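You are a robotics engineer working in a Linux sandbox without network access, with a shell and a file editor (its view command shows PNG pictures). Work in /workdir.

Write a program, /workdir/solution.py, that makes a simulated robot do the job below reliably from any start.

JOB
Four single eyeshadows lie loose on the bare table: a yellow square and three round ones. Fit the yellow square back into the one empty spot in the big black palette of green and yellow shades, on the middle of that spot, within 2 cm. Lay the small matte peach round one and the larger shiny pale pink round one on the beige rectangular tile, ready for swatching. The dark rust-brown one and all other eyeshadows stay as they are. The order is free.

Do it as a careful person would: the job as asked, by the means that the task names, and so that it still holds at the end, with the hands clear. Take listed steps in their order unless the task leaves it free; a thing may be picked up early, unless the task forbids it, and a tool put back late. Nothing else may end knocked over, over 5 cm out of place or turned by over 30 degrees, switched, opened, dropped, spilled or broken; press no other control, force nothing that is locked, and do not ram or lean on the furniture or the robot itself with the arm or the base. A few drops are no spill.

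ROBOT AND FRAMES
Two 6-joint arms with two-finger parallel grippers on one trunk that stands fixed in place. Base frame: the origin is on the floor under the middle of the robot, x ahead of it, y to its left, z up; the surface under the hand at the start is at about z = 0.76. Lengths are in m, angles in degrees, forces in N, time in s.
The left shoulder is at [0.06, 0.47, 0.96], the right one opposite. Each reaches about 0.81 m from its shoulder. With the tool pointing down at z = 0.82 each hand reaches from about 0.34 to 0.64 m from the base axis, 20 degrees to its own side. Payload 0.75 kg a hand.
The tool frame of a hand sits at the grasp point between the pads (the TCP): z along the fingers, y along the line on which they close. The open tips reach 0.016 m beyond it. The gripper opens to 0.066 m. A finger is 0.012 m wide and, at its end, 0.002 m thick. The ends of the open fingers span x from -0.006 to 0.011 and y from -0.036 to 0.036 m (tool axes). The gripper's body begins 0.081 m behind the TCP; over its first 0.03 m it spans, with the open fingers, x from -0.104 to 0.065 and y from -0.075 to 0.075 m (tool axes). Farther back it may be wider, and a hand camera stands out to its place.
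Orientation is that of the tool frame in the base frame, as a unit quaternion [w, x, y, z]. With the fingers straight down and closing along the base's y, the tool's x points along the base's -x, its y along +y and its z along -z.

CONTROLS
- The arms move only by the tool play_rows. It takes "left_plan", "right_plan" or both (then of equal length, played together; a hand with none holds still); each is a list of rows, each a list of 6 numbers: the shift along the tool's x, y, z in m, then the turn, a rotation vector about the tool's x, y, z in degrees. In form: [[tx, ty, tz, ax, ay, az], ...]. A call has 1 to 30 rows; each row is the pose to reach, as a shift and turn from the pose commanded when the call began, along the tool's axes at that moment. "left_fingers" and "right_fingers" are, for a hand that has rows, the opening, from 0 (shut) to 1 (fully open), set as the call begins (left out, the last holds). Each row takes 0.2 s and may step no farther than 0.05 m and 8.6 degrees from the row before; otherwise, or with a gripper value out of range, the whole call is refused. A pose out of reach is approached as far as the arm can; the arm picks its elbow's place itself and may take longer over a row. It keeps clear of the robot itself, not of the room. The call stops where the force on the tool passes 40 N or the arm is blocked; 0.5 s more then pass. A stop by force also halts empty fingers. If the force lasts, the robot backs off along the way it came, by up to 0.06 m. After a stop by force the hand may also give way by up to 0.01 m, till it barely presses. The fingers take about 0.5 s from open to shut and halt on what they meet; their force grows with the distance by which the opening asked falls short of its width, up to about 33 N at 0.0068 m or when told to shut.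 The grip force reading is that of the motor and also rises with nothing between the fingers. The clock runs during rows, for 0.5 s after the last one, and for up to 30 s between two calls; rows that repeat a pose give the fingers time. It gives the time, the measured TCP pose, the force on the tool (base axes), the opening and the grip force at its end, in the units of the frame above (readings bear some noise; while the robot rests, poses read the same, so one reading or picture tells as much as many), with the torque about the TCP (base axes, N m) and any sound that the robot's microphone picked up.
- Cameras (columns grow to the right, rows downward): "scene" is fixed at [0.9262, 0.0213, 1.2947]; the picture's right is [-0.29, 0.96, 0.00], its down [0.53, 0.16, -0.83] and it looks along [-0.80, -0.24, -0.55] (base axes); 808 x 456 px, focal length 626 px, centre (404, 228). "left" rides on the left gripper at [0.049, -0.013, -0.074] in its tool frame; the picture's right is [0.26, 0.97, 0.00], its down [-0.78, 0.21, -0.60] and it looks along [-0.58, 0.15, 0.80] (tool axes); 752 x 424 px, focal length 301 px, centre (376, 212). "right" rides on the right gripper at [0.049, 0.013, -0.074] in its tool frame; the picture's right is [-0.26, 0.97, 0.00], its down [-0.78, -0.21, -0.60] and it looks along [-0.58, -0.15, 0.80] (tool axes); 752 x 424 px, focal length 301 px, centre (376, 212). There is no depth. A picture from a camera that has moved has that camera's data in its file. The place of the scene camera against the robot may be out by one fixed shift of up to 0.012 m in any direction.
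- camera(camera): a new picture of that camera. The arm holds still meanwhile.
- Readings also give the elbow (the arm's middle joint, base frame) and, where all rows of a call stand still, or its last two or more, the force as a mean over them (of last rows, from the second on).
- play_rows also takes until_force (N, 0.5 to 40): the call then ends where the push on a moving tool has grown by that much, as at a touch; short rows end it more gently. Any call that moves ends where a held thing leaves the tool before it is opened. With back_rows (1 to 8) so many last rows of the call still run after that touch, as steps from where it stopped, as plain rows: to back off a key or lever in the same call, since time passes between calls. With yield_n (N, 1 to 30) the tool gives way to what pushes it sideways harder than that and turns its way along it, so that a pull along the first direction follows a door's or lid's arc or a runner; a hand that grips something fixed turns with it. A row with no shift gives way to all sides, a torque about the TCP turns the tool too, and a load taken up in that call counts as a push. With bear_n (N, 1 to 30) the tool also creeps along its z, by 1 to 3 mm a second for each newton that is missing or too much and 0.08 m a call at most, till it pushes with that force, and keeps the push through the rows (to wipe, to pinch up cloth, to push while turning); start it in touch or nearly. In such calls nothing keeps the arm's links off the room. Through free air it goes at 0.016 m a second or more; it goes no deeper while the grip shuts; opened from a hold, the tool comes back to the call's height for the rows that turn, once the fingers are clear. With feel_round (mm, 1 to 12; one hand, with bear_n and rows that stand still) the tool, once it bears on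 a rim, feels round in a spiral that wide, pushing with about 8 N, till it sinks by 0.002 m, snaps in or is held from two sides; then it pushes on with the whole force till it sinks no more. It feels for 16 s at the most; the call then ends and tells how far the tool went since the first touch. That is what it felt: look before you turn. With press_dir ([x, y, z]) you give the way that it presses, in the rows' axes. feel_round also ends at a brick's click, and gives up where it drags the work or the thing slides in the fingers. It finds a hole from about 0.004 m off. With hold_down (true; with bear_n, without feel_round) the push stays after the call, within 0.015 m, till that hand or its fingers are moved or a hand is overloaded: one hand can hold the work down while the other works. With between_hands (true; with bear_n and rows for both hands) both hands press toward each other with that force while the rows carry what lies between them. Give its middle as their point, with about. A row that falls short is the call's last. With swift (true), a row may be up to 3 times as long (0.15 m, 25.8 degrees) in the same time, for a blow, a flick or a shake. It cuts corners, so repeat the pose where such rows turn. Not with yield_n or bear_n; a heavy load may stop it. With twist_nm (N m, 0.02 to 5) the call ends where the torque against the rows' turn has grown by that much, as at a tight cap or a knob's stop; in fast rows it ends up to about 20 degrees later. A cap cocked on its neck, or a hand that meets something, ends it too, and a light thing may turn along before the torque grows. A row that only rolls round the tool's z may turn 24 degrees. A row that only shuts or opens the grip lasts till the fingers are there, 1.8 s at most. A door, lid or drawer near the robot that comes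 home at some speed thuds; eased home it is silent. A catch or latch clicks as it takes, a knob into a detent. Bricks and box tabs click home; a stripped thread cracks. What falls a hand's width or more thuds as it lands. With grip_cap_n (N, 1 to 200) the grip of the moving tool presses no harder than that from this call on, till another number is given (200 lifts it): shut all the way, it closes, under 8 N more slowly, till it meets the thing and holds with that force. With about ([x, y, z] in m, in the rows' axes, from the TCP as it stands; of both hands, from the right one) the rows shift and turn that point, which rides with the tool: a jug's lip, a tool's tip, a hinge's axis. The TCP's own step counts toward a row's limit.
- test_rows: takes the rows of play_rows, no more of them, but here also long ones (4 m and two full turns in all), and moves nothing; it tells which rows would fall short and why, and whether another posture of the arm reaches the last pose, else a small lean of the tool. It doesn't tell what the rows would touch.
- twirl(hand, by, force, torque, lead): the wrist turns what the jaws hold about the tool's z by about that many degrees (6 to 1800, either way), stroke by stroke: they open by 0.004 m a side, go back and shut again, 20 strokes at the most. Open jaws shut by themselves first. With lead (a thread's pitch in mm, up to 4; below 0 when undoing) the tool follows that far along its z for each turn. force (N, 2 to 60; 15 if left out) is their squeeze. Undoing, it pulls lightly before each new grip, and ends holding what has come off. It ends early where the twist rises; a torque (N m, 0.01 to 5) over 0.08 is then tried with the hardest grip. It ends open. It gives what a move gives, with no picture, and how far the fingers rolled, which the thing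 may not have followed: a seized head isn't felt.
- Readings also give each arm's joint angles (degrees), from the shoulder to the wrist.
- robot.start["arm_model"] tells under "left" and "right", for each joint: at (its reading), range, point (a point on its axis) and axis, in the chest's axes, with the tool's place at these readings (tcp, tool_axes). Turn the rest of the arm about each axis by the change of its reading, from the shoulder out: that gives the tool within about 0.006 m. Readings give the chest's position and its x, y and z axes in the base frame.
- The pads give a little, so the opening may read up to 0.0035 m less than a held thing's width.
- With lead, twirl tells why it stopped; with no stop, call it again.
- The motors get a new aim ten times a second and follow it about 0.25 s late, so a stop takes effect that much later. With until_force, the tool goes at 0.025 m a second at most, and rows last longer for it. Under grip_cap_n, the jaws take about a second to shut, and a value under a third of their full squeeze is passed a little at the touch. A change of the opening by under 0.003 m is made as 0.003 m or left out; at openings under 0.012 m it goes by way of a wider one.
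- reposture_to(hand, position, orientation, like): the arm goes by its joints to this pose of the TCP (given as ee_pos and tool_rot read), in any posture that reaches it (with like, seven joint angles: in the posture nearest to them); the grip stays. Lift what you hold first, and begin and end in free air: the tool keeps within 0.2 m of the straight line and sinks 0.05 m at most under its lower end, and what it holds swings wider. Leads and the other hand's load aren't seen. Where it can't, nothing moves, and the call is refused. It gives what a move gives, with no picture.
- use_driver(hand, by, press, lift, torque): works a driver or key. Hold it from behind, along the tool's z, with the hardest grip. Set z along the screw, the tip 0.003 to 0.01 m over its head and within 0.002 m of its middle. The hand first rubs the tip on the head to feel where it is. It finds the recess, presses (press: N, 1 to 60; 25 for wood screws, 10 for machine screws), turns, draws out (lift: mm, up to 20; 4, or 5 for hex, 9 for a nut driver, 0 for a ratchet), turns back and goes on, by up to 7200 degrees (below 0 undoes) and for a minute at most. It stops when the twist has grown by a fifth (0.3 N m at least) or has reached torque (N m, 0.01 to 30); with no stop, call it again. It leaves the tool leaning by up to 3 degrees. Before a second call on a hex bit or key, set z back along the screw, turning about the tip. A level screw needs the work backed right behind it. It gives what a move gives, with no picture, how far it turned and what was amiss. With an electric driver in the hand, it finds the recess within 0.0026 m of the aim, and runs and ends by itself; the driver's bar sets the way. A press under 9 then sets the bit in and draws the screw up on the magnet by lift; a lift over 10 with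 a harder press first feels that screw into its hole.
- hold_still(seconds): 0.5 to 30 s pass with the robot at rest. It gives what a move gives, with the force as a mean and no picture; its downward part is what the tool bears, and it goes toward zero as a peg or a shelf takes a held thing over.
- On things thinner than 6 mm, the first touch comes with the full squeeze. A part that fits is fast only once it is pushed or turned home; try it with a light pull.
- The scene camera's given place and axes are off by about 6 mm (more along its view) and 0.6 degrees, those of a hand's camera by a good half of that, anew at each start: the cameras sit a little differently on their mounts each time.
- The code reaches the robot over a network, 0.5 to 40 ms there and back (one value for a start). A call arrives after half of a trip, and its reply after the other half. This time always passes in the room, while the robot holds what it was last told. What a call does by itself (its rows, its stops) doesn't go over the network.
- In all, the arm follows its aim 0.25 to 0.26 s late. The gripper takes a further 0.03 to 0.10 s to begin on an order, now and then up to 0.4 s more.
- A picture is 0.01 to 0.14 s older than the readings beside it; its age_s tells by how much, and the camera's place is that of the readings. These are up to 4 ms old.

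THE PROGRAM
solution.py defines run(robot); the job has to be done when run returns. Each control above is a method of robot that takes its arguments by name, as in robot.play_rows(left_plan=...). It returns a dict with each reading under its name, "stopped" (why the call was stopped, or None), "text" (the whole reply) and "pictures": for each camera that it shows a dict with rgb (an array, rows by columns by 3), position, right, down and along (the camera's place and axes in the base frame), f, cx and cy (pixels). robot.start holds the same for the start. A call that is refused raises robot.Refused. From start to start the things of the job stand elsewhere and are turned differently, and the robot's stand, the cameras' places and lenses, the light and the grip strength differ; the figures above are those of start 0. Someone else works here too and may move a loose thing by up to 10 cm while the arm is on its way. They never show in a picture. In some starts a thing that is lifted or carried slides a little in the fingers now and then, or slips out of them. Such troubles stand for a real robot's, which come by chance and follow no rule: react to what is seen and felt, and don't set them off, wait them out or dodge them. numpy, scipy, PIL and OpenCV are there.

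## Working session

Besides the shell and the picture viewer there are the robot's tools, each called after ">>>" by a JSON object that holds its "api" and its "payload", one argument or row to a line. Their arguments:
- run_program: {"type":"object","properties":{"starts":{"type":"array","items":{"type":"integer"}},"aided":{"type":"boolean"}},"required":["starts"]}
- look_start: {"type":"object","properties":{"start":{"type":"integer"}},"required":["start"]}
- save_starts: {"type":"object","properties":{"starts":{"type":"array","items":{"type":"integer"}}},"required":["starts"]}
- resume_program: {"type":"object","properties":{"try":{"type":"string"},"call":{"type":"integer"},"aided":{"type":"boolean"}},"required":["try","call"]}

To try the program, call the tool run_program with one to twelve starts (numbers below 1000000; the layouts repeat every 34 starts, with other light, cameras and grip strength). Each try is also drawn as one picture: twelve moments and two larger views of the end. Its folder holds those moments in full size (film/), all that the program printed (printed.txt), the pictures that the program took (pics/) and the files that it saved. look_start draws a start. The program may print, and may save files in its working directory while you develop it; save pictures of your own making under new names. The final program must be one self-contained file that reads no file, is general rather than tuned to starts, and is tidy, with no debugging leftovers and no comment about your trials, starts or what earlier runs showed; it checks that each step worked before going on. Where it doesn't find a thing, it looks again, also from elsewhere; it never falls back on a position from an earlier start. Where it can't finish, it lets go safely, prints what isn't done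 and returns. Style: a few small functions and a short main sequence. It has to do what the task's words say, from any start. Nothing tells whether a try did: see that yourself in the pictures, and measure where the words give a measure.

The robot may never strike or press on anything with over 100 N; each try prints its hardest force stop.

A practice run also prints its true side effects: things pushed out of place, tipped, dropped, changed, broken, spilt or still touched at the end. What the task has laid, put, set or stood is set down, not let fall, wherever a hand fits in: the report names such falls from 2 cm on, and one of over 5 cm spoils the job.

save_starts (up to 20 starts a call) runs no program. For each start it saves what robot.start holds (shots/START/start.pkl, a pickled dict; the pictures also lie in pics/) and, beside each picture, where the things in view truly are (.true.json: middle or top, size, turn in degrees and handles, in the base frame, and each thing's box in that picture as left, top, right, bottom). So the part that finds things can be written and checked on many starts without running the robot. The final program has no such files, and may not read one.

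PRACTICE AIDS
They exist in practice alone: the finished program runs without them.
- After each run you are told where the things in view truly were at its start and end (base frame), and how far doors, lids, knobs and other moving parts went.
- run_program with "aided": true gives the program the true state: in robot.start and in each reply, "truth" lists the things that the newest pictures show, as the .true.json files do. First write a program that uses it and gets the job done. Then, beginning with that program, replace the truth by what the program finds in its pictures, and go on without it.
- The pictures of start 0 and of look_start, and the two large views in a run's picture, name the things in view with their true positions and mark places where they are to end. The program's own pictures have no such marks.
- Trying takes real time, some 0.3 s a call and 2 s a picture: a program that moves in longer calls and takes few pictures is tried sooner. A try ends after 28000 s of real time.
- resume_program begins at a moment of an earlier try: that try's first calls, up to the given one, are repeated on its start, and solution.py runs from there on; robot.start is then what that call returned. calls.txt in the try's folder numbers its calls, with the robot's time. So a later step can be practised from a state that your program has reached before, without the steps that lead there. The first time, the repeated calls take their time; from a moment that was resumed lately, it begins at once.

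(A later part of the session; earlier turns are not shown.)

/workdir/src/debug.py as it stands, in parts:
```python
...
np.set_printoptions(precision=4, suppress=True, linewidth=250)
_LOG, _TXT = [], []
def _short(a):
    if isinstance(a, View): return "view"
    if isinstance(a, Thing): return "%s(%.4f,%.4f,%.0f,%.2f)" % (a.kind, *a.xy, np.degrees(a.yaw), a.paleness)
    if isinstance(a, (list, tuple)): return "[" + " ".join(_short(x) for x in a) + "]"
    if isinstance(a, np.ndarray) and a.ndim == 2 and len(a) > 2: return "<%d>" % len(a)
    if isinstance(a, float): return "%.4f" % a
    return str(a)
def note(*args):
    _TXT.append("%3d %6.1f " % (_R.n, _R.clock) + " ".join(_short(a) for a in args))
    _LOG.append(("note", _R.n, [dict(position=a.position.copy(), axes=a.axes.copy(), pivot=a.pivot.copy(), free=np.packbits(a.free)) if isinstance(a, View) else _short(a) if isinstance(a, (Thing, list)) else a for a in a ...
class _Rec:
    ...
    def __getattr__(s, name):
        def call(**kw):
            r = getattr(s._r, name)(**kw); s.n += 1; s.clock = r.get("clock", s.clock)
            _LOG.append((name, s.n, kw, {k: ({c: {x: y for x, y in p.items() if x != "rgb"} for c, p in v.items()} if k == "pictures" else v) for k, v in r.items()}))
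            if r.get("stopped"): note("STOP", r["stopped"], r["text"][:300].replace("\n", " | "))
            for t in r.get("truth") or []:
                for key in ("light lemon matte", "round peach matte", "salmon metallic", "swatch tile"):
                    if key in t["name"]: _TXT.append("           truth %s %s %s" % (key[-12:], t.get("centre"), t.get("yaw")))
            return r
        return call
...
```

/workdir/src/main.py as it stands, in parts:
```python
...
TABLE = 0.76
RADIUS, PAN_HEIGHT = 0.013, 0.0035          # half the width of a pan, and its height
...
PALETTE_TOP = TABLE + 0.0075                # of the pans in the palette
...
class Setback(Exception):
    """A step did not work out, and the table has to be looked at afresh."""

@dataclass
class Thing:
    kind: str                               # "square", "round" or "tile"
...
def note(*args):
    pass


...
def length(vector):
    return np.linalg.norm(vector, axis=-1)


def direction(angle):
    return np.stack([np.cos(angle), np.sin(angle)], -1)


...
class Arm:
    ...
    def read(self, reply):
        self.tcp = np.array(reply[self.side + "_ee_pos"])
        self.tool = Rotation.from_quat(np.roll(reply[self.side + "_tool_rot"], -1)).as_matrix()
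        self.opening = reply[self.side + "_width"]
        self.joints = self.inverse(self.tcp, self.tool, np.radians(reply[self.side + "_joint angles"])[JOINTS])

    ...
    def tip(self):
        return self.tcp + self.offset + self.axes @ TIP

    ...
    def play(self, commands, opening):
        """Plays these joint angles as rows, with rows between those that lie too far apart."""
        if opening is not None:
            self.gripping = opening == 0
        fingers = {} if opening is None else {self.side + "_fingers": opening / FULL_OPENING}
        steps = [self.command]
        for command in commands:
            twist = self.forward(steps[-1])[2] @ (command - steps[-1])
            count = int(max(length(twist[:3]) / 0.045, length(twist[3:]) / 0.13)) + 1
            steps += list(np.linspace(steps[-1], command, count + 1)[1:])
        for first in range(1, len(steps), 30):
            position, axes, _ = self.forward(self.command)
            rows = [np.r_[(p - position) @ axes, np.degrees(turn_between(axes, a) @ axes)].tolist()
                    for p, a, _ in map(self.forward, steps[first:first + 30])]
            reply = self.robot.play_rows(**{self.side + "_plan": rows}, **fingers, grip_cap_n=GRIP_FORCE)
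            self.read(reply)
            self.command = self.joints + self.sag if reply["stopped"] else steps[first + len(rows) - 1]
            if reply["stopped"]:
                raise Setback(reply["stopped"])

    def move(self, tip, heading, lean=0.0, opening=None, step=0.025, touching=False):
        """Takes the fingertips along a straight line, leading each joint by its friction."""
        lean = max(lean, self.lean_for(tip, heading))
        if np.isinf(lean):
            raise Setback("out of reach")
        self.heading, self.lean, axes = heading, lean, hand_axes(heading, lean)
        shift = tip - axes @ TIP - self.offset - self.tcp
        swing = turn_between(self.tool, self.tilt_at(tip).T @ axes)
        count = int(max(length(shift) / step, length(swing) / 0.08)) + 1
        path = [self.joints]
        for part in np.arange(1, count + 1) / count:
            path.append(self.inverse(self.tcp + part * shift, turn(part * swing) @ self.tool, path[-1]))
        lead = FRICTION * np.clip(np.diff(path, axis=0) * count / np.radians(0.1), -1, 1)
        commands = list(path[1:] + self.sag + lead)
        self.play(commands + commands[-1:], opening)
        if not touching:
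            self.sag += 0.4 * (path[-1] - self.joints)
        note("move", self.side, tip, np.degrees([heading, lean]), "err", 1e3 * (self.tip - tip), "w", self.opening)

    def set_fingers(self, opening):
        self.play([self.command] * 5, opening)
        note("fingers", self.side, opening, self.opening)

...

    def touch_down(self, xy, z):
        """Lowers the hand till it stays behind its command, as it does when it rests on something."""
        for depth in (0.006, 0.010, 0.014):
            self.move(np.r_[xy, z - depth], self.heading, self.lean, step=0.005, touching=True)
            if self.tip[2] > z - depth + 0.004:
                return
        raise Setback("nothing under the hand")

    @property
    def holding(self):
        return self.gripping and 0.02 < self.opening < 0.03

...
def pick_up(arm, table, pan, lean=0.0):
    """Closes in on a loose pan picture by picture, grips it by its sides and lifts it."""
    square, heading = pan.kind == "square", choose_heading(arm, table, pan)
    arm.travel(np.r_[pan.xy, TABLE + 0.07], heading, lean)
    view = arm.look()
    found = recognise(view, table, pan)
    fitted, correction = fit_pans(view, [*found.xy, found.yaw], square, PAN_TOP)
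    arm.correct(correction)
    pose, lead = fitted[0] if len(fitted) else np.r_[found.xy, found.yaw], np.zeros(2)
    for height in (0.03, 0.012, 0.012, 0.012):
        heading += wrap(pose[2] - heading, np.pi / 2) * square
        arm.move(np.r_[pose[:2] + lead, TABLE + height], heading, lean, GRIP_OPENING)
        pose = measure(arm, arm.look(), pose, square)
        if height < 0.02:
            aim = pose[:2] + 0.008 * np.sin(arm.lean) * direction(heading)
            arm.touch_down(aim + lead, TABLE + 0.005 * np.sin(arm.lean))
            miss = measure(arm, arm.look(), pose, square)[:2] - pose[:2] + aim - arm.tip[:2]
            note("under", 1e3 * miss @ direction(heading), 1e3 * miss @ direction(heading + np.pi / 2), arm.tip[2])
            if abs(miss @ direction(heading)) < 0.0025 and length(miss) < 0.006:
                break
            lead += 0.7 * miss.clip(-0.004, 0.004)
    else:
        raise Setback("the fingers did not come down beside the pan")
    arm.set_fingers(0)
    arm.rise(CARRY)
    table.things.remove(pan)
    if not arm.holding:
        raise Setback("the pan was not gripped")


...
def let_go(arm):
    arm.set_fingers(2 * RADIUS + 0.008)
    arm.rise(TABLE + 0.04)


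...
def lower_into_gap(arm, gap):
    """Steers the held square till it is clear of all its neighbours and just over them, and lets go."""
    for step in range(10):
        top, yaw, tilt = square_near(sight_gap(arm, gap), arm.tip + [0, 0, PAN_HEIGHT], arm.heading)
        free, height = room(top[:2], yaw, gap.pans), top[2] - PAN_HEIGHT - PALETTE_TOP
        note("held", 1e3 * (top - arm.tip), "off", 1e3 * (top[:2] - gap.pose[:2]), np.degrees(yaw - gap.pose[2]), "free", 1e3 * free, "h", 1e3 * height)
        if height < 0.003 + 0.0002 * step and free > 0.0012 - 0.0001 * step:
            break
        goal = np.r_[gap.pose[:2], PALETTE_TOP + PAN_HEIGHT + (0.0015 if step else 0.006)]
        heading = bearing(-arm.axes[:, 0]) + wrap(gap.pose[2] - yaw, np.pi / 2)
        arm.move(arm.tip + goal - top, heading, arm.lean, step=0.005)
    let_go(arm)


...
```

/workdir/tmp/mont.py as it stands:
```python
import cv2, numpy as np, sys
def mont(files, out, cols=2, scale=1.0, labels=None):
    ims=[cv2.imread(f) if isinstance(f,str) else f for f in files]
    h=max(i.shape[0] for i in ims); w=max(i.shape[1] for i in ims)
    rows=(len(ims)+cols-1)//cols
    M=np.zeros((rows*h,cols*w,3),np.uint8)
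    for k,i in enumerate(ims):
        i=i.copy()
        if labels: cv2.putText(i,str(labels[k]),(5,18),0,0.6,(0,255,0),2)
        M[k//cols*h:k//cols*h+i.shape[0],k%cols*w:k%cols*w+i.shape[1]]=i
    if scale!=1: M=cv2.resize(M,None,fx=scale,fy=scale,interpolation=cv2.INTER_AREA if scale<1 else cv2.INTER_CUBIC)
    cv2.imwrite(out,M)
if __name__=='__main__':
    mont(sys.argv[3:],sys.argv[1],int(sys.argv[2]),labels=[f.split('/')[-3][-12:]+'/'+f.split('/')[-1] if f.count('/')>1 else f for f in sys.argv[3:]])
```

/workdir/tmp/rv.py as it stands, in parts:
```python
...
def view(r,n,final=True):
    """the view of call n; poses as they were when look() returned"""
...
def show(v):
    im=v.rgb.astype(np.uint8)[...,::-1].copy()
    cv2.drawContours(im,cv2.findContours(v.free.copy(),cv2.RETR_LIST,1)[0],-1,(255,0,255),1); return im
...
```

```bash
cd /workdir && python - <<'E'
import re
s=open('src/main.py').read()
def rep(a,b,n=1):
    global s
    assert s.count(a)==n,(a,s.count(a))
    s=s.replace(a,b)
rep('''@dataclass
class Thing:''','''@dataclass(eq=False)
class Thing:''')
rep('''            self.command = self.joints + self.sag if reply["stopped"] else steps[first + len(rows) - 1]''',
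'''            self.command = self.joints if reply["stopped"] else steps[first + len(rows) - 1]''')
rep('''    def touch_down(self, xy, z):
        """Lowers the hand till it stays behind its command, as it does when it rests on something."""
        for depth in (0.006, 0.010, 0.014):
            self.move(np.r_[xy, z - depth], self.heading, self.lean, step=0.005, touching=True)
            if self.tip[2] > z - depth + 0.004:
                return
        raise Setback("nothing under the hand")
''','''    def touch_down(self, xy, z, low_enough=0.0):
        """Lowers the hand in short steps to a surface at about height z, till it sinks no more."""
        for goal in z - np.arange(0.001, 0.014, 0.002):
            before = self.tip[2]
            self.move(np.r_[xy, goal], self.heading, self.lean, step=0.004, touching=True)
            if self.tip[2] < low_enough or self.tip[2] > max(before - 0.0007, goal + 0.002):
                return
        raise Setback("nothing under the hand")
''')
rep('''0.02 < self.opening < 0.03''','''0.0225 < self.opening < 0.027''')
rep('''            aim = pose[:2] + 0.008 * np.sin(arm.lean) * direction(heading)
            arm.touch_down(aim + lead, TABLE + 0.005 * np.sin(arm.lean))
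''','''            aim, floor = pose[:2] + 0.008 * np.sin(arm.lean) * direction(heading), TABLE + 0.005 * np.sin(arm.lean)
            arm.touch_down(aim + lead, floor, floor + 0.001)
''')
rep('''            if abs(miss @ direction(heading)) < 0.0025 and length(miss) < 0.006:''',
'''            if abs(miss @ direction(heading)) < 0.0025 and length(miss) < 0.006 and arm.tip[2] < floor + 0.002:''')
rep('''        if height < 0.003 + 0.0002 * step and free > 0.0012 - 0.0001 * step:
            break
        goal = np.r_[gap.pose[:2], PALETTE_TOP + PAN_HEIGHT + (0.0015 if step else 0.006)]''',
'''        if 0.001 - 0.0001 * step < height < 0.004 + 0.0002 * step and free > 0.0012 - 0.0001 * step:
            break
        goal = np.r_[gap.pose[:2], PALETTE_TOP + PAN_HEIGHT + (0.0028 if step else 0.007)]''')
rep('''    arm.set_fingers(2 * RADIUS + 0.008)''','''    arm.set_fingers(2 * RADIUS + 0.007)''')
rep('''note("move", self.side, tip, np.degrees([heading, lean]), "err", 1e3 * (self.tip - tip), "w", self.opening)''',
'''note("move", self.side, tip, np.degrees([heading, lean]), "err", 1e3 * (self.tip - tip), "w", self.opening)''')
open('src/main.py','w').write(s)
d=open('src/debug.py').read()
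d=d.replace("isinstance(a, (Thing, list)) else a","isinstance(a, (Thing, list, Exception)) else a")
d=d.replace('''_TXT.append("%3d %6.1f " % (_R.n, _R.clock) + " ".join(_short(a) for a in args))''',
'''_TXT.append("%3d %6.1f " % (_R.n, _R.clock) + " ".join(_short(a) for a in args) + (" F %s" % _R.last.get(args[1] + "_ft_force") if args[0] in ("move", "fingers") else ""))''')
d=d.replace('''s.n += 1;''','''s.n += 1; s.last = r;''')
d=d.replace('''            for t in r.get("truth") or []:
                for key in ("light lemon matte", "round peach matte", "salmon metallic", "swatch tile"):
                    if key in t["name"]: _TXT.append("           truth %s %s %s" % (key[-12:], t.get("centre"), t.get("yaw")))''',
'''            for t in r.get("truth") or []:
                for key in ("light lemon matte", "round peach matte", "salmon metallic", "swatch tile"):
                    if key in t["name"] and _SEEN.get(key) != t.get("centre"):
                        _SEEN[key] = t.get("centre"); _TXT.append("           truth %s %s %s" % (key[-12:], t.get("centre"), t.get("yaw")))''')
d=d.replace("_LOG, _TXT = [], []","_LOG, _TXT, _SEEN = [], [], {}")
open('src/debug.py','w').write(d)
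E
cat src/main.py src/debug.py > solution.py; python -c "import solution"
```

```text
(no output)
```

>>> {"api": "run_program", "payload": {
  "starts": [0,1,3,7],
  "aided": true
}}

```text
start 0: the program ran to its end; ended at 96 s after 79 calls; force stops 0; side effects: none; picture: runs/007_start0/film.png
truly, at the start (base frame, m): square light lemon matte eyeshadow middle [0.393, -0.395, 0.762], turned -93.0 degrees; gap among the yellow eyeshadows top [0.531, -0.3, 0.764], turned -90.0 degrees; round peach matte eyeshadow middle [0.371, -0.061, 0.762], turned 75.0 degrees; swatch tile middle [0.406, -0.273, 0.763], turned 152.0 degrees; round salmon metallic eyeshadow middle [0.281, -0.287, 0.762], turned -148.0 degrees; round dusty rust matte eyeshadow middle [0.31, -0.21, 0.762], turned -90.0 degrees; round scarlet matte eyeshadow middle [0.521, -0.023, 0.779], turned -90.0 degrees; round apricot satin eyeshadow middle [0.523, 0.034, 0.785], turned -90.0 degrees; round apricot matte eyeshadow middle [0.527, 0.005, 0.782], turned -90.0 degrees; square brick satin eyeshadow middle [0.521, -0.05, 0.776], turned -91.0 degrees; square dusty raspberry satin eyeshadow middle [0.524, 0.07, 0.788], turned -90.0 degrees; square rosewood shimmer eyeshadow middle [0.549, -0.025, 0.779], turned -91.0 degrees; round brick satin eyeshadow middle [0.547, -0.052, 0.776], turned -90.0 degrees; square apricot matte eyeshadow middle [0.557, 0.001, 0.782], turned -91.0 degrees; round burgundy metallic eyeshadow middle [0.551, 0.07, 0.788], turned -90.0 degrees; round deep watermelon pink matte eyeshadow middle [0.557, 0.036, 0.785], turned -90.0 degrees
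truly, at the end (base frame, m): square light lemon matte eyeshadow middle [0.53, -0.296, 0.766], turned -91.0 degrees; gap among the yellow eyeshadows top [0.531, -0.3, 0.764], turned -90.0 degrees; round peach matte eyeshadow middle [0.399, -0.293, 0.769], turned 47.0 degrees; swatch tile middle [0.407, -0.274, 0.763], turned 152.0 degrees; round salmon metallic eyeshadow middle [0.417, -0.255, 0.769], turned -156.0 degrees; release button of the pan lifter middle [0.515, -0.65, 0.88], slid to -0.0 (shut 0.0, open 0.01); magnetic pan lifter middle [0.515, -0.65, 0.822], turned -90.0 degrees; rubber stamp middle [0.415, 0.48, 0.799], turned -90.0 degrees; lifter stand middle [0.515, -0.65, 0.782], turned -90.0 degrees; face cloth middle [0.327, -0.827, 0.763], its own corners [[0.224, -0.72, 0.763], [0.219, -0.924, 0.763], [0.424, -0.93, 0.763], [0.43, -0.727, 0.764]], 100% lying open; nine-pan palette middle [0.535, -0.555, 0.765], turned -180.0 degrees; shader brush middle [0.525, -0.802, 0.784], turned 0.0 degrees; kitchen scale middle [0.59, 0.535, 0.769], turned -90.0 degrees; round olive shimmer eyeshadow middle [0.504, -0.403, 0.766], turned -90.0 degrees; brush rest middle [0.525, -0.815, 0.773], turned -90.0 degrees; nine-pan palette spine middle [0.595, -0.555, 0.761], turned to -0.0 degrees (shut 0.0, open 90.0)
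truly, parts that move: nine-pan palette spine turns from 0 (shut) to 90 (open) degrees: -0 at the start, -0 to -0 on the way, -0 at the end; release button of the pan lifter slides from 0 (shut) to 10 (open) mm: -0 at the start, -0 to -0 on the way, -0 at the end
Done.

start 1: the program ran to its end; ended at 359 s after 229 calls; force stops 0; side effects: none; picture: runs/007_start1/film.png
truly, at the start (base frame, m): square light lemon matte eyeshadow middle [0.298, -0.391, 0.762], turned 80.0 degrees; gap among the yellow eyeshadows top [0.531, -0.3, 0.764], turned -90.0 degrees; round peach matte eyeshadow middle [0.46, 0.034, 0.762], turned 113.0 degrees; swatch tile middle [0.31, -0.101, 0.763], turned 27.0 degrees; round salmon metallic eyeshadow middle [0.38, -0.315, 0.762], turned 110.0 degrees; round dusty rust matte eyeshadow middle [0.31, -0.21, 0.762], turned -90.0 degrees; round scarlet matte eyeshadow middle [0.521, -0.023, 0.779], turned -90.0 degrees; square brick satin eyeshadow middle [0.521, -0.05, 0.776], turned -91.0 degrees; round apricot matte eyeshadow middle [0.527, 0.005, 0.782], turned -90.0 degrees; round apricot satin eyeshadow middle [0.523, 0.034, 0.785], turned -90.0 degrees; square dusty raspberry satin eyeshadow middle [0.524, 0.07, 0.788], turned -90.0 degrees; square rosewood shimmer eyeshadow middle [0.549, -0.025, 0.779], turned -91.0 degrees; round brick satin eyeshadow middle [0.547, -0.052, 0.776], turned -90.0 degrees; square apricot matte eyeshadow middle [0.557, 0.001, 0.782], turned -91.0 degrees; round deep watermelon pink matte eyeshadow middle [0.557, 0.036, 0.785], turned -90.0 degrees; round burgundy metallic eyeshadow middle [0.551, 0.07, 0.788], turned -90.0 degrees
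truly, at the end (base frame, m): square light lemon matte eyeshadow middle [0.531, -0.294, 0.766], turned 92.0 degrees; gap among the yellow eyeshadows top [0.531, -0.3, 0.764], turned -90.0 degrees; round peach matte eyeshadow middle [0.318, -0.119, 0.772], turned 30.0 degrees; swatch tile middle [0.31, -0.102, 0.763], turned 28.0 degrees; round salmon metallic eyeshadow middle [0.317, -0.121, 0.769], turned 110.0 degrees; release button of the pan lifter middle [0.515, -0.65, 0.88], slid to -0.0 (shut 0.0, open 0.01); recipe board middle [0.32, 0.53, 0.761], turned -90.0 degrees; magnetic pan lifter middle [0.515, -0.65, 0.822], turned -90.0 degrees; lifter stand middle [0.515, -0.65, 0.782], turned -90.0 degrees; kitchen scale tare button middle [0.504, 0.48, 0.779], slid to -0.0 (shut 0.0, open 0.002); face cloth middle [0.327, -0.827, 0.763], its own corners [[0.224, -0.72, 0.763], [0.219, -0.924, 0.763], [0.424, -0.93, 0.763], [0.43, -0.727, 0.764]], 100% lying open; nine-pan palette middle [0.535, -0.555, 0.765], turned -180.0 degrees; shader brush middle [0.525, -0.802, 0.784], turned 0.0 degrees; kitchen scale middle [0.59, 0.535, 0.769], turned -90.0 degrees; brush rest middle [0.525, -0.815, 0.773], turned -90.0 degrees; nine-pan palette spine middle [0.595, -0.555, 0.761], turned to -0.0 degrees (shut 0.0, open 90.0)
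truly, parts that move: nine-pan palette spine turns from 0 (shut) to 90 (open) degrees: -0 at the start, -0 to -0 on the way, -0 at the end; release button of the pan lifter slides from 0 (shut) to 10 (open) mm: -0 at the start, -0 to -0 on the way, -0 at the end; slim violet palette lid turns from 0 (shut) to 150 (open) degrees: -0 at the start, -0 to -0 on the way, -0 at the end; kitchen scale tare button slides from 0 (shut) to 2 (open) mm: -0 at the start, -0 to -0 on the way, -0 at the end
Setback: the pan is not where it was
Setback: a pale round pan was not found
Setback: a pale round pan was not found
Setback: a pale round pan was not found
Setback: a pale round pan was not found
Setback: a pale round pan was not found
Setback: a pale round pan was not found
Not done: True False

start 3: the program ran to its end; ended at 107 s after 84 calls; force stops 0; side effects: none; picture: runs/007_start3/film.png
truly, at the start (base frame, m): square light lemon matte eyeshadow middle [0.303, -0.309, 0.762], turned -141.0 degrees; gap among the yellow eyeshadows top [0.531, -0.3, 0.764], turned -90.0 degrees; round peach matte eyeshadow middle [0.299, -0.078, 0.762], turned 3.0 degrees; swatch tile middle [0.402, -0.124, 0.763], turned -130.0 degrees; round salmon metallic eyeshadow middle [0.334, -0.369, 0.762], turned -44.0 degrees; round dusty rust matte eyeshadow middle [0.31, -0.21, 0.762], turned -90.0 degrees; round scarlet matte eyeshadow middle [0.521, -0.024, 0.779], turned -90.0 degrees; square brick satin eyeshadow middle [0.521, -0.05, 0.776], turned -91.0 degrees; round apricot satin eyeshadow middle [0.523, 0.034, 0.785], turned -90.0 degrees; round apricot matte eyeshadow middle [0.527, 0.005, 0.782], turned -90.0 degrees; square dusty raspberry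 satin eyeshadow middle [0.524, 0.07, 0.788], turned -90.0 degrees; square rosewood shimmer eyeshadow middle [0.549, -0.025, 0.779], turned -91.0 degrees; round brick satin eyeshadow middle [0.547, -0.052, 0.776], turned -90.0 degrees; square apricot matte eyeshadow middle [0.557, 0.001, 0.782], turned -91.0 degrees; round deep watermelon pink matte eyeshadow middle [0.557, 0.035, 0.785], turned -90.0 degrees; round burgundy metallic eyeshadow middle [0.551, 0.07, 0.788], turned -90.0 degrees
truly, at the end (base frame, m): square light lemon matte eyeshadow middle [0.53, -0.295, 0.766], turned -180.0 degrees; gap among the yellow eyeshadows top [0.531, -0.3, 0.764], turned -90.0 degrees; round peach matte eyeshadow middle [0.418, -0.136, 0.769], turned -15.0 degrees; swatch tile middle [0.402, -0.124, 0.763], turned -131.0 degrees; round salmon metallic eyeshadow middle [0.388, -0.107, 0.769], turned -20.0 degrees; release button of the pan lifter middle [0.515, -0.65, 0.88], slid to -0.0 (shut 0.0, open 0.01); rubber stamp middle [0.415, 0.48, 0.799], turned -90.0 degrees; magnetic pan lifter middle [0.515, -0.65, 0.822], turned -90.0 degrees; lifter stand middle [0.515, -0.65, 0.782], turned -90.0 degrees; face cloth middle [0.327, -0.827, 0.763], its own corners [[0.224, -0.72, 0.763], [0.219, -0.924, 0.763], [0.424, -0.93, 0.763], [0.429, -0.727, 0.764]], 100% lying open; nine-pan palette middle [0.535, -0.555, 0.765], turned 180.0 degrees; shader brush middle [0.525, -0.802, 0.784], turned 0.0 degrees; kitchen scale middle [0.59, 0.535, 0.769], turned -90.0 degrees; brush rest middle [0.525, -0.815, 0.773], turned -90.0 degrees; blending brush middle [0.525, -0.828, 0.784], turned 0.0 degrees; round olive shimmer eyeshadow middle [0.504, -0.403, 0.766], turned -90.0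 degrees
truly, parts that move: nine-pan palette spine turns from 0 (shut) to 90 (open) degrees: -0 at the start, -0 to -0 on the way, -0 at the end; release button of the pan lifter slides from 0 (shut) to 10 (open) mm: -0 at the start, -0 to -0 on the way, -0 at the end
Done.

start 7: the program ran to its end; ended at 109 s after 89 calls; force stops 0; side effects: none; picture: runs/007_start7/film.png
truly, at the start (base frame, m): square light lemon matte eyeshadow middle [0.434, -0.321, 0.762], turned 130.0 degrees; gap among the yellow eyeshadows top [0.531, -0.3, 0.764], turned -90.0 degrees; round peach matte eyeshadow middle [0.427, 0.003, 0.762], turned 79.0 degrees; swatch tile middle [0.322, -0.114, 0.763], turned -78.0 degrees; round salmon metallic eyeshadow middle [0.44, -0.139, 0.762], turned -112.0 degrees; round olive shimmer eyeshadow middle [0.504, -0.403, 0.766], turned -90.0 degrees; round apricot satin eyeshadow middle [0.523, 0.034, 0.785], turned -90.0 degrees; square dusty raspberry satin eyeshadow middle [0.524, 0.07, 0.788], turned -90.0 degrees; round olive satin eyeshadow middle [0.507, -0.376, 0.766], turned -90.0 degrees; square fern green matte eyeshadow middle [0.503, -0.35, 0.766], turned -90.0 degrees; round apricot matte eyeshadow middle [0.527, 0.005, 0.782], turned -90.0 degrees; round scarlet matte eyeshadow middle [0.521, -0.023, 0.779], turned -90.0 degrees; round khaki glitter eyeshadow middle [0.531, -0.404, 0.766], turned -90.0 degrees; round jade satin eyeshadow middle [0.513, -0.323, 0.766], turned -90.0 degrees; square brick satin eyeshadow middle [0.521, -0.05, 0.776], turned -91.0 degrees; round burgundy metallic eyeshadow middle [0.551, 0.07, 0.788], turned -90.0 degrees
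truly, at the end (base frame, m): square light lemon matte eyeshadow middle [0.531, -0.295, 0.766], turned 90.0 degrees; gap among the yellow eyeshadows top [0.531, -0.3, 0.764], turned -90.0 degrees; round peach matte eyeshadow middle [0.302, -0.107, 0.769], turned 88.0 degrees; swatch tile middle [0.325, -0.117, 0.763], turned -78.0 degrees; round salmon metallic eyeshadow middle [0.344, -0.111, 0.769], turned -94.0 degrees; release button of the pan lifter middle [0.515, -0.65, 0.88], slid to -0.0 (shut 0.0, open 0.01); recipe board middle [0.32, 0.53, 0.761], turned -90.0 degrees; rubber stamp middle [0.415, 0.48, 0.799], turned -90.0 degrees; magnetic pan lifter middle [0.515, -0.65, 0.822], turned -90.0 degrees; lifter stand middle [0.515, -0.65, 0.782], turned -90.0 degrees; kitchen scale tare button middle [0.504, 0.48, 0.779], slid to -0.0 (shut 0.0, open 0.002); face cloth middle [0.327, -0.827, 0.763], its own corners [[0.224, -0.72, 0.763], [0.219, -0.924, 0.763], [0.424, -0.93, 0.763], [0.43, -0.727, 0.764]], 100% lying open; nine-pan palette middle [0.535, -0.555, 0.765], turned -180.0 degrees; shader brush middle [0.525, -0.802, 0.784], turned 0.0 degrees; kitchen scale middle [0.59, 0.535, 0.769], turned -90.0 degrees; brush rest middle [0.525, -0.815, 0.773], turned -90.0 degrees
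truly, parts that move: kitchen scale tare button slides from 0 (shut) to 2 (open) mm: -0 at the start, -0 to -0 on the way, -0 at the end; nine-pan palette spine turns from 0 (shut) to 90 (open) degrees: -0 at the start, -0 to -0 on the way, -0 at the end; release button of the pan lifter slides from 0 (shut) to 10 (open) mm: -0 at the start, -0 to -0 on the way, -0 at the end
Done.
```

```bash
cd /workdir && awk '$1>=27 && $1<=100 || /truth/' runs/007_start1/log.txt | grep -v " look " | cut -c1-190 | head -150
```

```text
           truth  lemon matte [0.298, -0.391, 0.762] 80.0
           truth  peach matte [0.46, 0.034, 0.762] 113.0
           truth swatch tile [0.31, -0.101, 0.763] 27.0
           truth mon metallic [0.38, -0.315, 0.762] 110.0
           truth  lemon matte [0.299, -0.387, 0.762] 79.0
           truth  lemon matte [0.299, -0.386, 0.79] 79.0
           truth  lemon matte [0.364, -0.265, 0.786] 85.0
           truth  lemon matte [0.528, -0.297, 0.785] 91.0
           truth  lemon matte [0.529, -0.294, 0.774] 92.0
           truth  lemon matte [0.529, -0.294, 0.773] 92.0
           truth  lemon matte [0.53, -0.295, 0.773] 92.0
           truth  lemon matte [0.531, -0.294, 0.766] 92.0
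 27   35.5 move right [ 0.5243 -0.2974  0.8075] [5. 0.] err [ 0.8239  1.2494 -0.913 ] w 0.0659 F [20.7, 7.2, -4.1]
 28   35.5 trace [0.952  0.9074 0.9032 0.8998 0.8974]
 28   35.5 trace [0.9489 0.9045 0.9025 0.8965 0.8939]
 28   35.5 sight 13 13 [-0.0005 -0.0018 -0.0001] [ 0.0003 -0.0004] [0. 0.]
 28   35.5 trace [0.9218 0.6893 0.677  0.666  0.6559]
 28   35.5 candidate [ 0.5328 -0.2969  0.0698] 247.06055 237.10742 126.703125
 28   35.5 square 0 [[ 0.5348 -0.2968  0.0824]] [ 0.0006 -0.0174  0.0028]
 28   35.5 seated [0.4048 0.5494] -0.2760 -0.8328 0.0174
 29   39.7 move right [ 0.32 -0.62  0.98] [0. 0.] err [-1.2572  0.6531  3.4538] w 0.0659 F [1.3, -0.4, -9.2]
 30   39.7 survey view 0.4980 [ 0.538 -0.306] [round(0.3160,-0.2160,38,0.37) tile(0.3135,-0.1068,117,1.00) round(0.4675,0.0320,-7,0.73) round(0.3864,-0.3232,-19,0.58)]
 31   44.2 move right [ 0.3192 -0.0986  0.85  ] [55.0852  0.    ] err [ 2.3198 -2.7879 -2.1461] w 0.0659 F [-9.6, -15.7, 0.1]
 32   44.2 tile 1545.9528 tile(0.3155,-0.1068,119,1.00) 1413 700 1.0000 0.0000
 32   44.2 trace [0.3465 0.3232 0.3085 0.303  0.2831]
 32   44.2 laid []
 33   46.5 move right [ 0.3864 -0.3232  0.83  ] [24.2015  0.    ] err [0.0105 0.6654 3.254 ] w 0.0659 F [12.7, 7.1, -3.9]
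 34   46.5 recognise round(0.3864,-0.3232,-19,0.58) [round(0.3829,-0.3182,1,0.66) round(0.5074,-0.2662,-3,0.48) round(0.5094,-0.2937,1,0.55)]
 35   48.0 move right [ 0.383  -0.3185  0.79  ] [24.2015  0.    ] err [-1.8726  1.3972 -1.5188] w 0.0445 F [1.0, -0.1, 4.8]
 36   48.0 trace [0.9874 0.4019 0.3027 0.272  0.2374]
 36   48.0 measure [ 0.383  -0.3185  0.0231] [[ 0.3838 -0.3186  0.    ]] [-0.0021 -0.0042  0.0013]
 37   49.1 move right [ 0.3838 -0.3186  0.772 ] [24.2015  0.    ] err [0.3963 0.7128 0.3357] w 0.0420 F [-9.2, -3.6, 4.6]
 38   49.1 trace [0.9844 0.456  0.2382 0.2355 0.2307]
 38   49.1 measure [ 0.3838 -0.3186  0.    ] [[ 0.3836 -0.3186  0.    ]] [-0.0049 -0.0014  0.0002]
 39   50.9 move right [ 0.3836 -0.3186  0.759 ] [24.2015  0.    ] err [-0.0358 -0.3266  0.6371] w 0.0420 F [0.0, 1.6, 10.9]
 40   50.9 trace [0.9676 0.4805 0.2972 0.2797 0.2387]
 40   50.9 measure [ 0.3836 -0.3186  0.    ] [[ 0.3837 -0.3186  0.    ]] [-0.0031  0.0026  0.0003]
 40   50.9 under 0.2174 0.2700 0.7599
           truth mon metallic [0.38, -0.316, 0.762] 110.0
 41   54.2 fingers right 0 0.0248 F [-6.4, -3.5, 10.0]
           truth mon metallic [0.382, -0.314, 0.79] 110.0
 42   55.4 move right [ 0.3837 -0.319   0.786 ] [24.2015  0.    ] err [1.6433 1.3444 1.6413] w 0.0248 F [-2.4, -1.1, -10.5]
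           truth mon metallic [0.394, -0.049, 0.786] 127.0
 43   58.3 move right [ 0.4   -0.05   0.786] [40.6766  0.    ] err [-0.6626 -3.393  -4.1581] w 0.0248 F [-14.4, -18.3, 1.7]
           truth mon metallic [0.304, -0.085, 0.79] 144.0
 44   60.0 move right [ 0.3057 -0.0893  0.786 ] [57.1517  0.    ] err [ 3.6298 -0.9776 -0.6578] w 0.0248 F [10.8, 14.8, -5.4]
 45   60.0 tile 999.9528 tile(0.3155,-0.1048,121,1.00) 928 555 0.9946 0.0000
           truth mon metallic [0.302, -0.084, 0.781] 143.0
 46   61.0 move right [ 0.3051 -0.0876  0.776 ] [57.1517  0.    ] err [ 1.7143 -1.6184  0.0414] w 0.0248 F [2.7, 3.5, 5.6]
 47   61.0 tile 969.0 tile(0.3155,-0.1048,121,1.00) 896 562 0.9933 0.0000
           truth mon metallic [0.3, -0.083, 0.77] 144.0
 48   62.4 move right [ 0.3051 -0.0876  0.766 ] [57.1517  0.    ] err [-0.1856 -1.037  -0.7584] w 0.0248 F [1.3, 0.5, 4.6]
           truth mon metallic [0.3, -0.082, 0.769] 143.0
 49   63.3 move right [ 0.3051 -0.0876  0.764 ] [57.1517  0.    ] err [0.2091 0.1518 0.8412] w 0.0248 F [0.6, -0.6, 5.3]
           truth mon metallic [0.301, -0.081, 0.769] 143.0
 50   64.3 move right [ 0.3051 -0.0876  0.762 ] [57.1517  0.    ] err [0.7512 0.911  2.4415] w 0.0248 F [-0.4, -1.8, 12.0]
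 51   64.3 tile 966.0 tile(0.3135,-0.1048,121,1.00) 940 521 0.9830 0.0000
           truth swatch tile [0.311, -0.102, 0.763] 27.0
           truth mon metallic [0.302, -0.082, 0.769] 143.0
 52   66.1 fingers right 0.0330 0.0328 F [-1.2, -2.4, 11.2]
 53   67.2 move right [ 0.3055 -0.0863  0.8   ] [57.1517  0.    ] err [-0.3695  0.3258 -1.3587] w 0.0328 F [-1.0, -1.9, -9.1]
 54   71.3 move right [ 0.32 -0.62  0.98] [0. 0.] err [ 1.5665  2.0871 -0.5565] w 0.0657 F [-9.4, 5.7, -5.2]
 55   71.3 survey view 0.4980 [ 0.538 -0.306] [round(0.3160,-0.2160,38,0.37) tile(0.3146,-0.1072,117,1.00) round(0.4675,0.0320,-6,0.73)]
 56   77.0 move left [ 0.3186 -0.1163  0.85  ] [-66.2016  17.    ] err [-1.7565 -2.6885  7.6403] w 0.0659 F [-13.5, 30.9, -2.5]
 57   77.0 tile 764.0 tile(0.3146,-0.0992,117,1.00) 653 507 1.0000 0.0000
 57   77.0 trace [0.3966 0.3224 0.3013 0.2983 0.2955]
 57   77.0 laid []
 58   80.2 move left [0.4675 0.032  0.83  ] [-17.0725  12.    ] err [-1.2375 -1.0994  3.9681] w 0.0659 F [-17.8, 21.3, -0.6]
 59   80.2 recognise round(0.4675,0.0320,-6,0.73) [round(0.4645,0.0375,-2,0.99) round(0.5913,0.0398,2,0.66) round(0.5513,0.0048,8,0.52) round(0.5510,0.0380,-5,0.80) round(0.6020,-0.0300,-7,0
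 60   81.8 move left [0.4636 0.0365 0.79  ] [-17.0725  12.    ] err [-0.6888 -2.0399 -0.188 ] w 0.0420 F [6.8, -6.0, 5.3]
 61   81.8 trace [0.9667 0.5387 0.4685 0.4365 0.3058]
 61   81.8 measure [ 0.4636  0.0365 -0.0421] [[0.4638 0.0357 0.    ]] [-0.011   0.0051  0.0019]
 62   82.9 move left [0.4638 0.0357 0.772 ] [-17.0725  12.    ] err [-0.311  -1.6333  2.0032] w 0.0420 F [-14.5, 18.3, 3.9]
 63   82.9 trace [0.9531 0.4178 0.4162 0.3762 0.318 ]
 63   82.9 measure [0.4638 0.0357 0.    ] [[0.4645 0.0352 0.    ]] [-0.0049  0.0029  0.0001]
 64   84.6 move left [0.4661 0.0347 0.76  ] [-17.0725  12.    ] err [ 0.1217 -1.9912  1.7072] w 0.0420 F [-14.7, 16.7, 5.2]
 65   84.6 trace [0.9576 0.4461 0.4181 0.4139 0.3855]
 65   84.6 measure [0.4645 0.0352 0.    ] [[0.4645 0.0354 0.    ]] [ 0.0001  0.0003 -0.0001]
 65   84.6 under -0.8123 2.0635 0.7617
           truth  peach matte [0.46, 0.032, 0.762] 113.0
 66   87.3 fingers left 0 0.0250 F [-14.1, 17.1, 2.8]
           truth  peach matte [0.459, 0.033, 0.786] 112.0
 67   88.5 move left [0.4677 0.0325 0.786 ] [-17.0725  12.    ] err [-0.9383  0.4381  0.1656] w 0.0250 F [-3.8, 5.0, -8.3]
           truth  peach matte [0.302, -0.08, 0.788] 64.0
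 68   91.4 move left [ 0.3057 -0.0813  0.786 ] [-65.9869  12.    ] err [ 0.3806 -1.418   0.9783] w 0.0250 F [-11.1, 25.4, 0.8]
 69   91.4 tile 719.0 tile(0.3126,-0.0992,117,1.00) 585 492 0.9949 0.0000
           truth  peach matte [0.3, -0.079, 0.778] 64.0
 70   92.4 move left [ 0.3037 -0.0813  0.776 ] [-65.9869  12.    ] err [ 0.746  -1.0362  1.0985] w 0.0250 F [2.2, -5.8, 4.9]
 71   92.4 tile 762.0 tile(0.3126,-0.0992,117,1.00) 632 513 0.9937 0.0000
           truth  peach matte [0.301, -0.079, 0.772] 64.0
 72   93.8 move left [ 0.3037 -0.0813  0.766 ] [-65.9869  12.    ] err [ 1.7103 -1.147   5.6067] w 0.0250 F [-8.2, 19.6, 7.9]
           truth  peach matte [0.302, -0.082, 0.772] 64.0
           truth mon metallic [0.303, -0.083, 0.769] 144.0
 73   94.9 move left [ 0.3037 -0.0813  0.764 ] [-65.9869  12.    ] err [ 2.5578 -3.7495  7.3324] w 0.0250 F [-10.3, 24.5, 6.4]
 74   94.9 tile 770.5386 tile(0.3106,-0.1012,115,1.00) 651 471 0.9908 0.0000
 75   97.5 fingers left 0.0330 0.0330 F [5.4, -14.8, 0.0]
 76   98.7 move left [ 0.3062 -0.0848  0.8   ] [-65.9869  12.    ] err [ 0.8145  1.3446 -2.3474] w 0.0330 F [0.4, -2.1, -7.5]
 77  103.6 move left [0.32 0.62 0.98] [0. 0.] err [-3.1946 -1.387  -6.971 ] w 0.0659 F [-10.4, -6.2, -6.7]
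 78  103.6 survey view 0.4980 [ 0.538 -0.306] [round(0.3160,-0.2160,38,0.37) tile(0.3146,-0.1072,117,1.00)]
 79  108.0 move right [ 0.3203 -0.099   0.85  ] [54.9328  0.    ] err [0.7185 1.7818 0.242 ] w 0.0657 F [-8.8, -14.1, 0.0]
 80  108.0 tile 1554.4913 tile(0.3166,-0.1092,121,1.00) 1399 680 0.9993 0.0000
 80  108.0 trace [0.8524 0.3434 0.3363 0.3285 0.2939]
 80  108.0 laid [[ 0.0233 -0.0028]]
 81  111.6 move right [ 0.4  -0.36  0.92] [0. 0.] err [-0.9933  1.5367  2.9429] w 0.0657 F [-1.7, 0.6, -9.5]
 82  111.6 survey view 0.4980 [ 0.538 -0.306] [round(0.3160,-0.2160,38,0.37) tile(0.3146,-0.1072,117,1.00)]
 83  113.7 move right [ 0.28 -0.36  0.92] [0. 0.] err [ 1.2582 -0.1065  3.1439] w 0.0657 F [12.7, 4.8, -2.0]
 84  113.7 survey view 0.4980 [ 0.538 -0.306] [round(0.3160,-0.2160,38,0.37) tile(0.3146,-0.1072,117,1.00)]
 85  116.9 move right [ 0.28 -0.12  0.92] [0. 0.] err [-1.0617 -2.678  -3.0573] w 0.0657 F [-7.9, -13.9, -3.9]
 86  116.9 survey view 0.4980 [ 0.538 -0.306] [round(0.3160,-0.2160,38,0.37) tile(0.3146,-0.1072,117,1.00) round(0.3110,-0.0885,-12,0.65)]
 87  122.0 move right [ 0.311  -0.0885  0.83  ] [86.651  0.   ] err [ 2.035   1.0465 -1.7584] w 0.0657 F [-3.1, -4.2, 3.9]
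 88  122.0 recognise round(0.3110,-0.0885,-12,0.65) [round(0.3055,-0.0845,10,0.63)]
 89  123.3 move right [ 0.3068 -0.0846  0.79  ] [86.651  0.   ] err [-0.5587 -0.9658 -2.0117] w 0.0460 F [3.2, 3.7, 5.9]
 90  123.3 trace [0.7632 0.3662 0.2721 0.244  0.184 ]
 90  123.3 measure [ 0.3068 -0.0846  0.1779] [[ 0.3069 -0.084   0.    ]] [ 0.0029  0.0136 -0.0004]
 91  124.5 move right [ 0.3069 -0.084   0.772 ] [86.651  0.   ] err [ 0.0217 -1.828  -2.881 ] w 0.0420 F [-2.4, -4.7, 4.7]
 92  124.5 trace [0.5725 0.2928 0.2771 0.2249 0.2226]
 92  124.5 measure [ 0.3069 -0.084   0.    ] [] [0. 0. 0.]
 92  124.5 SETBACK the pan is not where it was
 93  126.0 move right [ 0.307  -0.0859  0.82  ] [86.651  0.   ] err [ 1.3012 -0.1195  0.0175] w 0.0420 F [-0.4, -0.3, -8.2]
 94  130.6 move right [ 0.32 -0.62  0.98] [0. 0.] err [ 0.0924  3.6069 -0.8797] w 0.0659 F [-10.1, 6.4, -5.5]
 95  130.6 survey view 0.4980 [ 0.538 -0.306] [round(0.3160,-0.2160,38,0.37) tile(0.3146,-0.1072,117,1.00)]
 96  135.0 move right [ 0.3203 -0.099   0.85  ] [54.9328  0.    ] err [ 0.5529  0.5602 -1.4821] w 0.0659 F [-8.4, -14.3, 0.0]
 97  135.0 tile 1532.4913 tile(0.3166,-0.1092,121,1.00) 1408 687 1.0000 0.0000
 97  135.0 trace [0.8058 0.3704 0.3689 0.3599 0.314 ]
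 97  135.0 laid [[ 0.023  -0.0014]]
 98  138.6 move right [ 0.4  -0.36  0.92] [0. 0.] err [0.3109 2.3723 4.2189] w 0.0659 F [1.3, 1.5, -8.9]
 99  138.6 survey view 0.4980 [ 0.538 -0.306] [round(0.3160,-0.2160,38,0.37) tile(0.3146,-0.1072,117,1.00)]
100  140.7 move right [ 0.28 -0.36  0.92] [0. 0.] err [0.0441 0.2174 3.1197] w 0.0659 F [9.9, 4.3, -1.2]
           truth  peach matte [0.306, -0.082, 0.772] 65.0
           truth swatch tile [0.309, -0.101, 0.763] 27.0
           truth mon metallic [0.306, -0.083, 0.769] 144.0
           truth  peach matte [0.306, -0.084, 0.8] 65.0
           truth mon metallic [0.305, -0.085, 0.796] 144.0
           truth  peach matte [0.323, -0.122, 0.798] 30.0
           truth mon metallic [0.322, -0.124, 0.795] 109.0
           truth  peach matte [0.317, -0.12, 0.788] 30.0
           truth mon metallic [0.316, -0.121, 0.784] 109.0
           truth  peach matte [0.317, -0.12, 0.787] 30.0
           truth  peach matte [0.317, -0.12, 0.778] 30.0
           truth mon metallic [0.316, -0.122, 0.774] 109.0
           truth  peach matte [0.317, -0.119, 0.775] 30.0
           truth mon metallic [0.316, -0.12, 0.772] 109.0
           truth  peach matte [0.317, -0.12, 0.775] 30.0
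           truth mon metallic [0.316, -0.121, 0.771] 109.0
           truth  peach matte [0.317, -0.119, 0.772] 29.0
           truth mon metallic [0.316, -0.12, 0.769] 109.0
           truth  peach matte [0.318, -0.119, 0.772] 30.0
           truth swatch tile [0.31, -0.102, 0.763] 28.0
           truth mon metallic [0.317, -0.12, 0.769] 110.0
           truth mon metallic [0.317, -0.121, 0.769] 110.0
```

```bash
cd /workdir && python tmp/rv.py 007_start1 57 69 71 80 && python - <<'E'
import cv2
a=cv2.imread('/workdir/tmp/a.png'); 
import sys; sys.path[:0]=['/workdir/tmp','/workdir/src']
from rv import *
b=show(view('007_start1',55)); print(b.shape)
cv2.imwrite('/workdir/tmp/b.png',cv2.resize(b[150:400,250:650],None,fx=3,fy=3,interpolation=cv2.INTER_CUBIC))
E
```

```text
(456, 808, 3)
```

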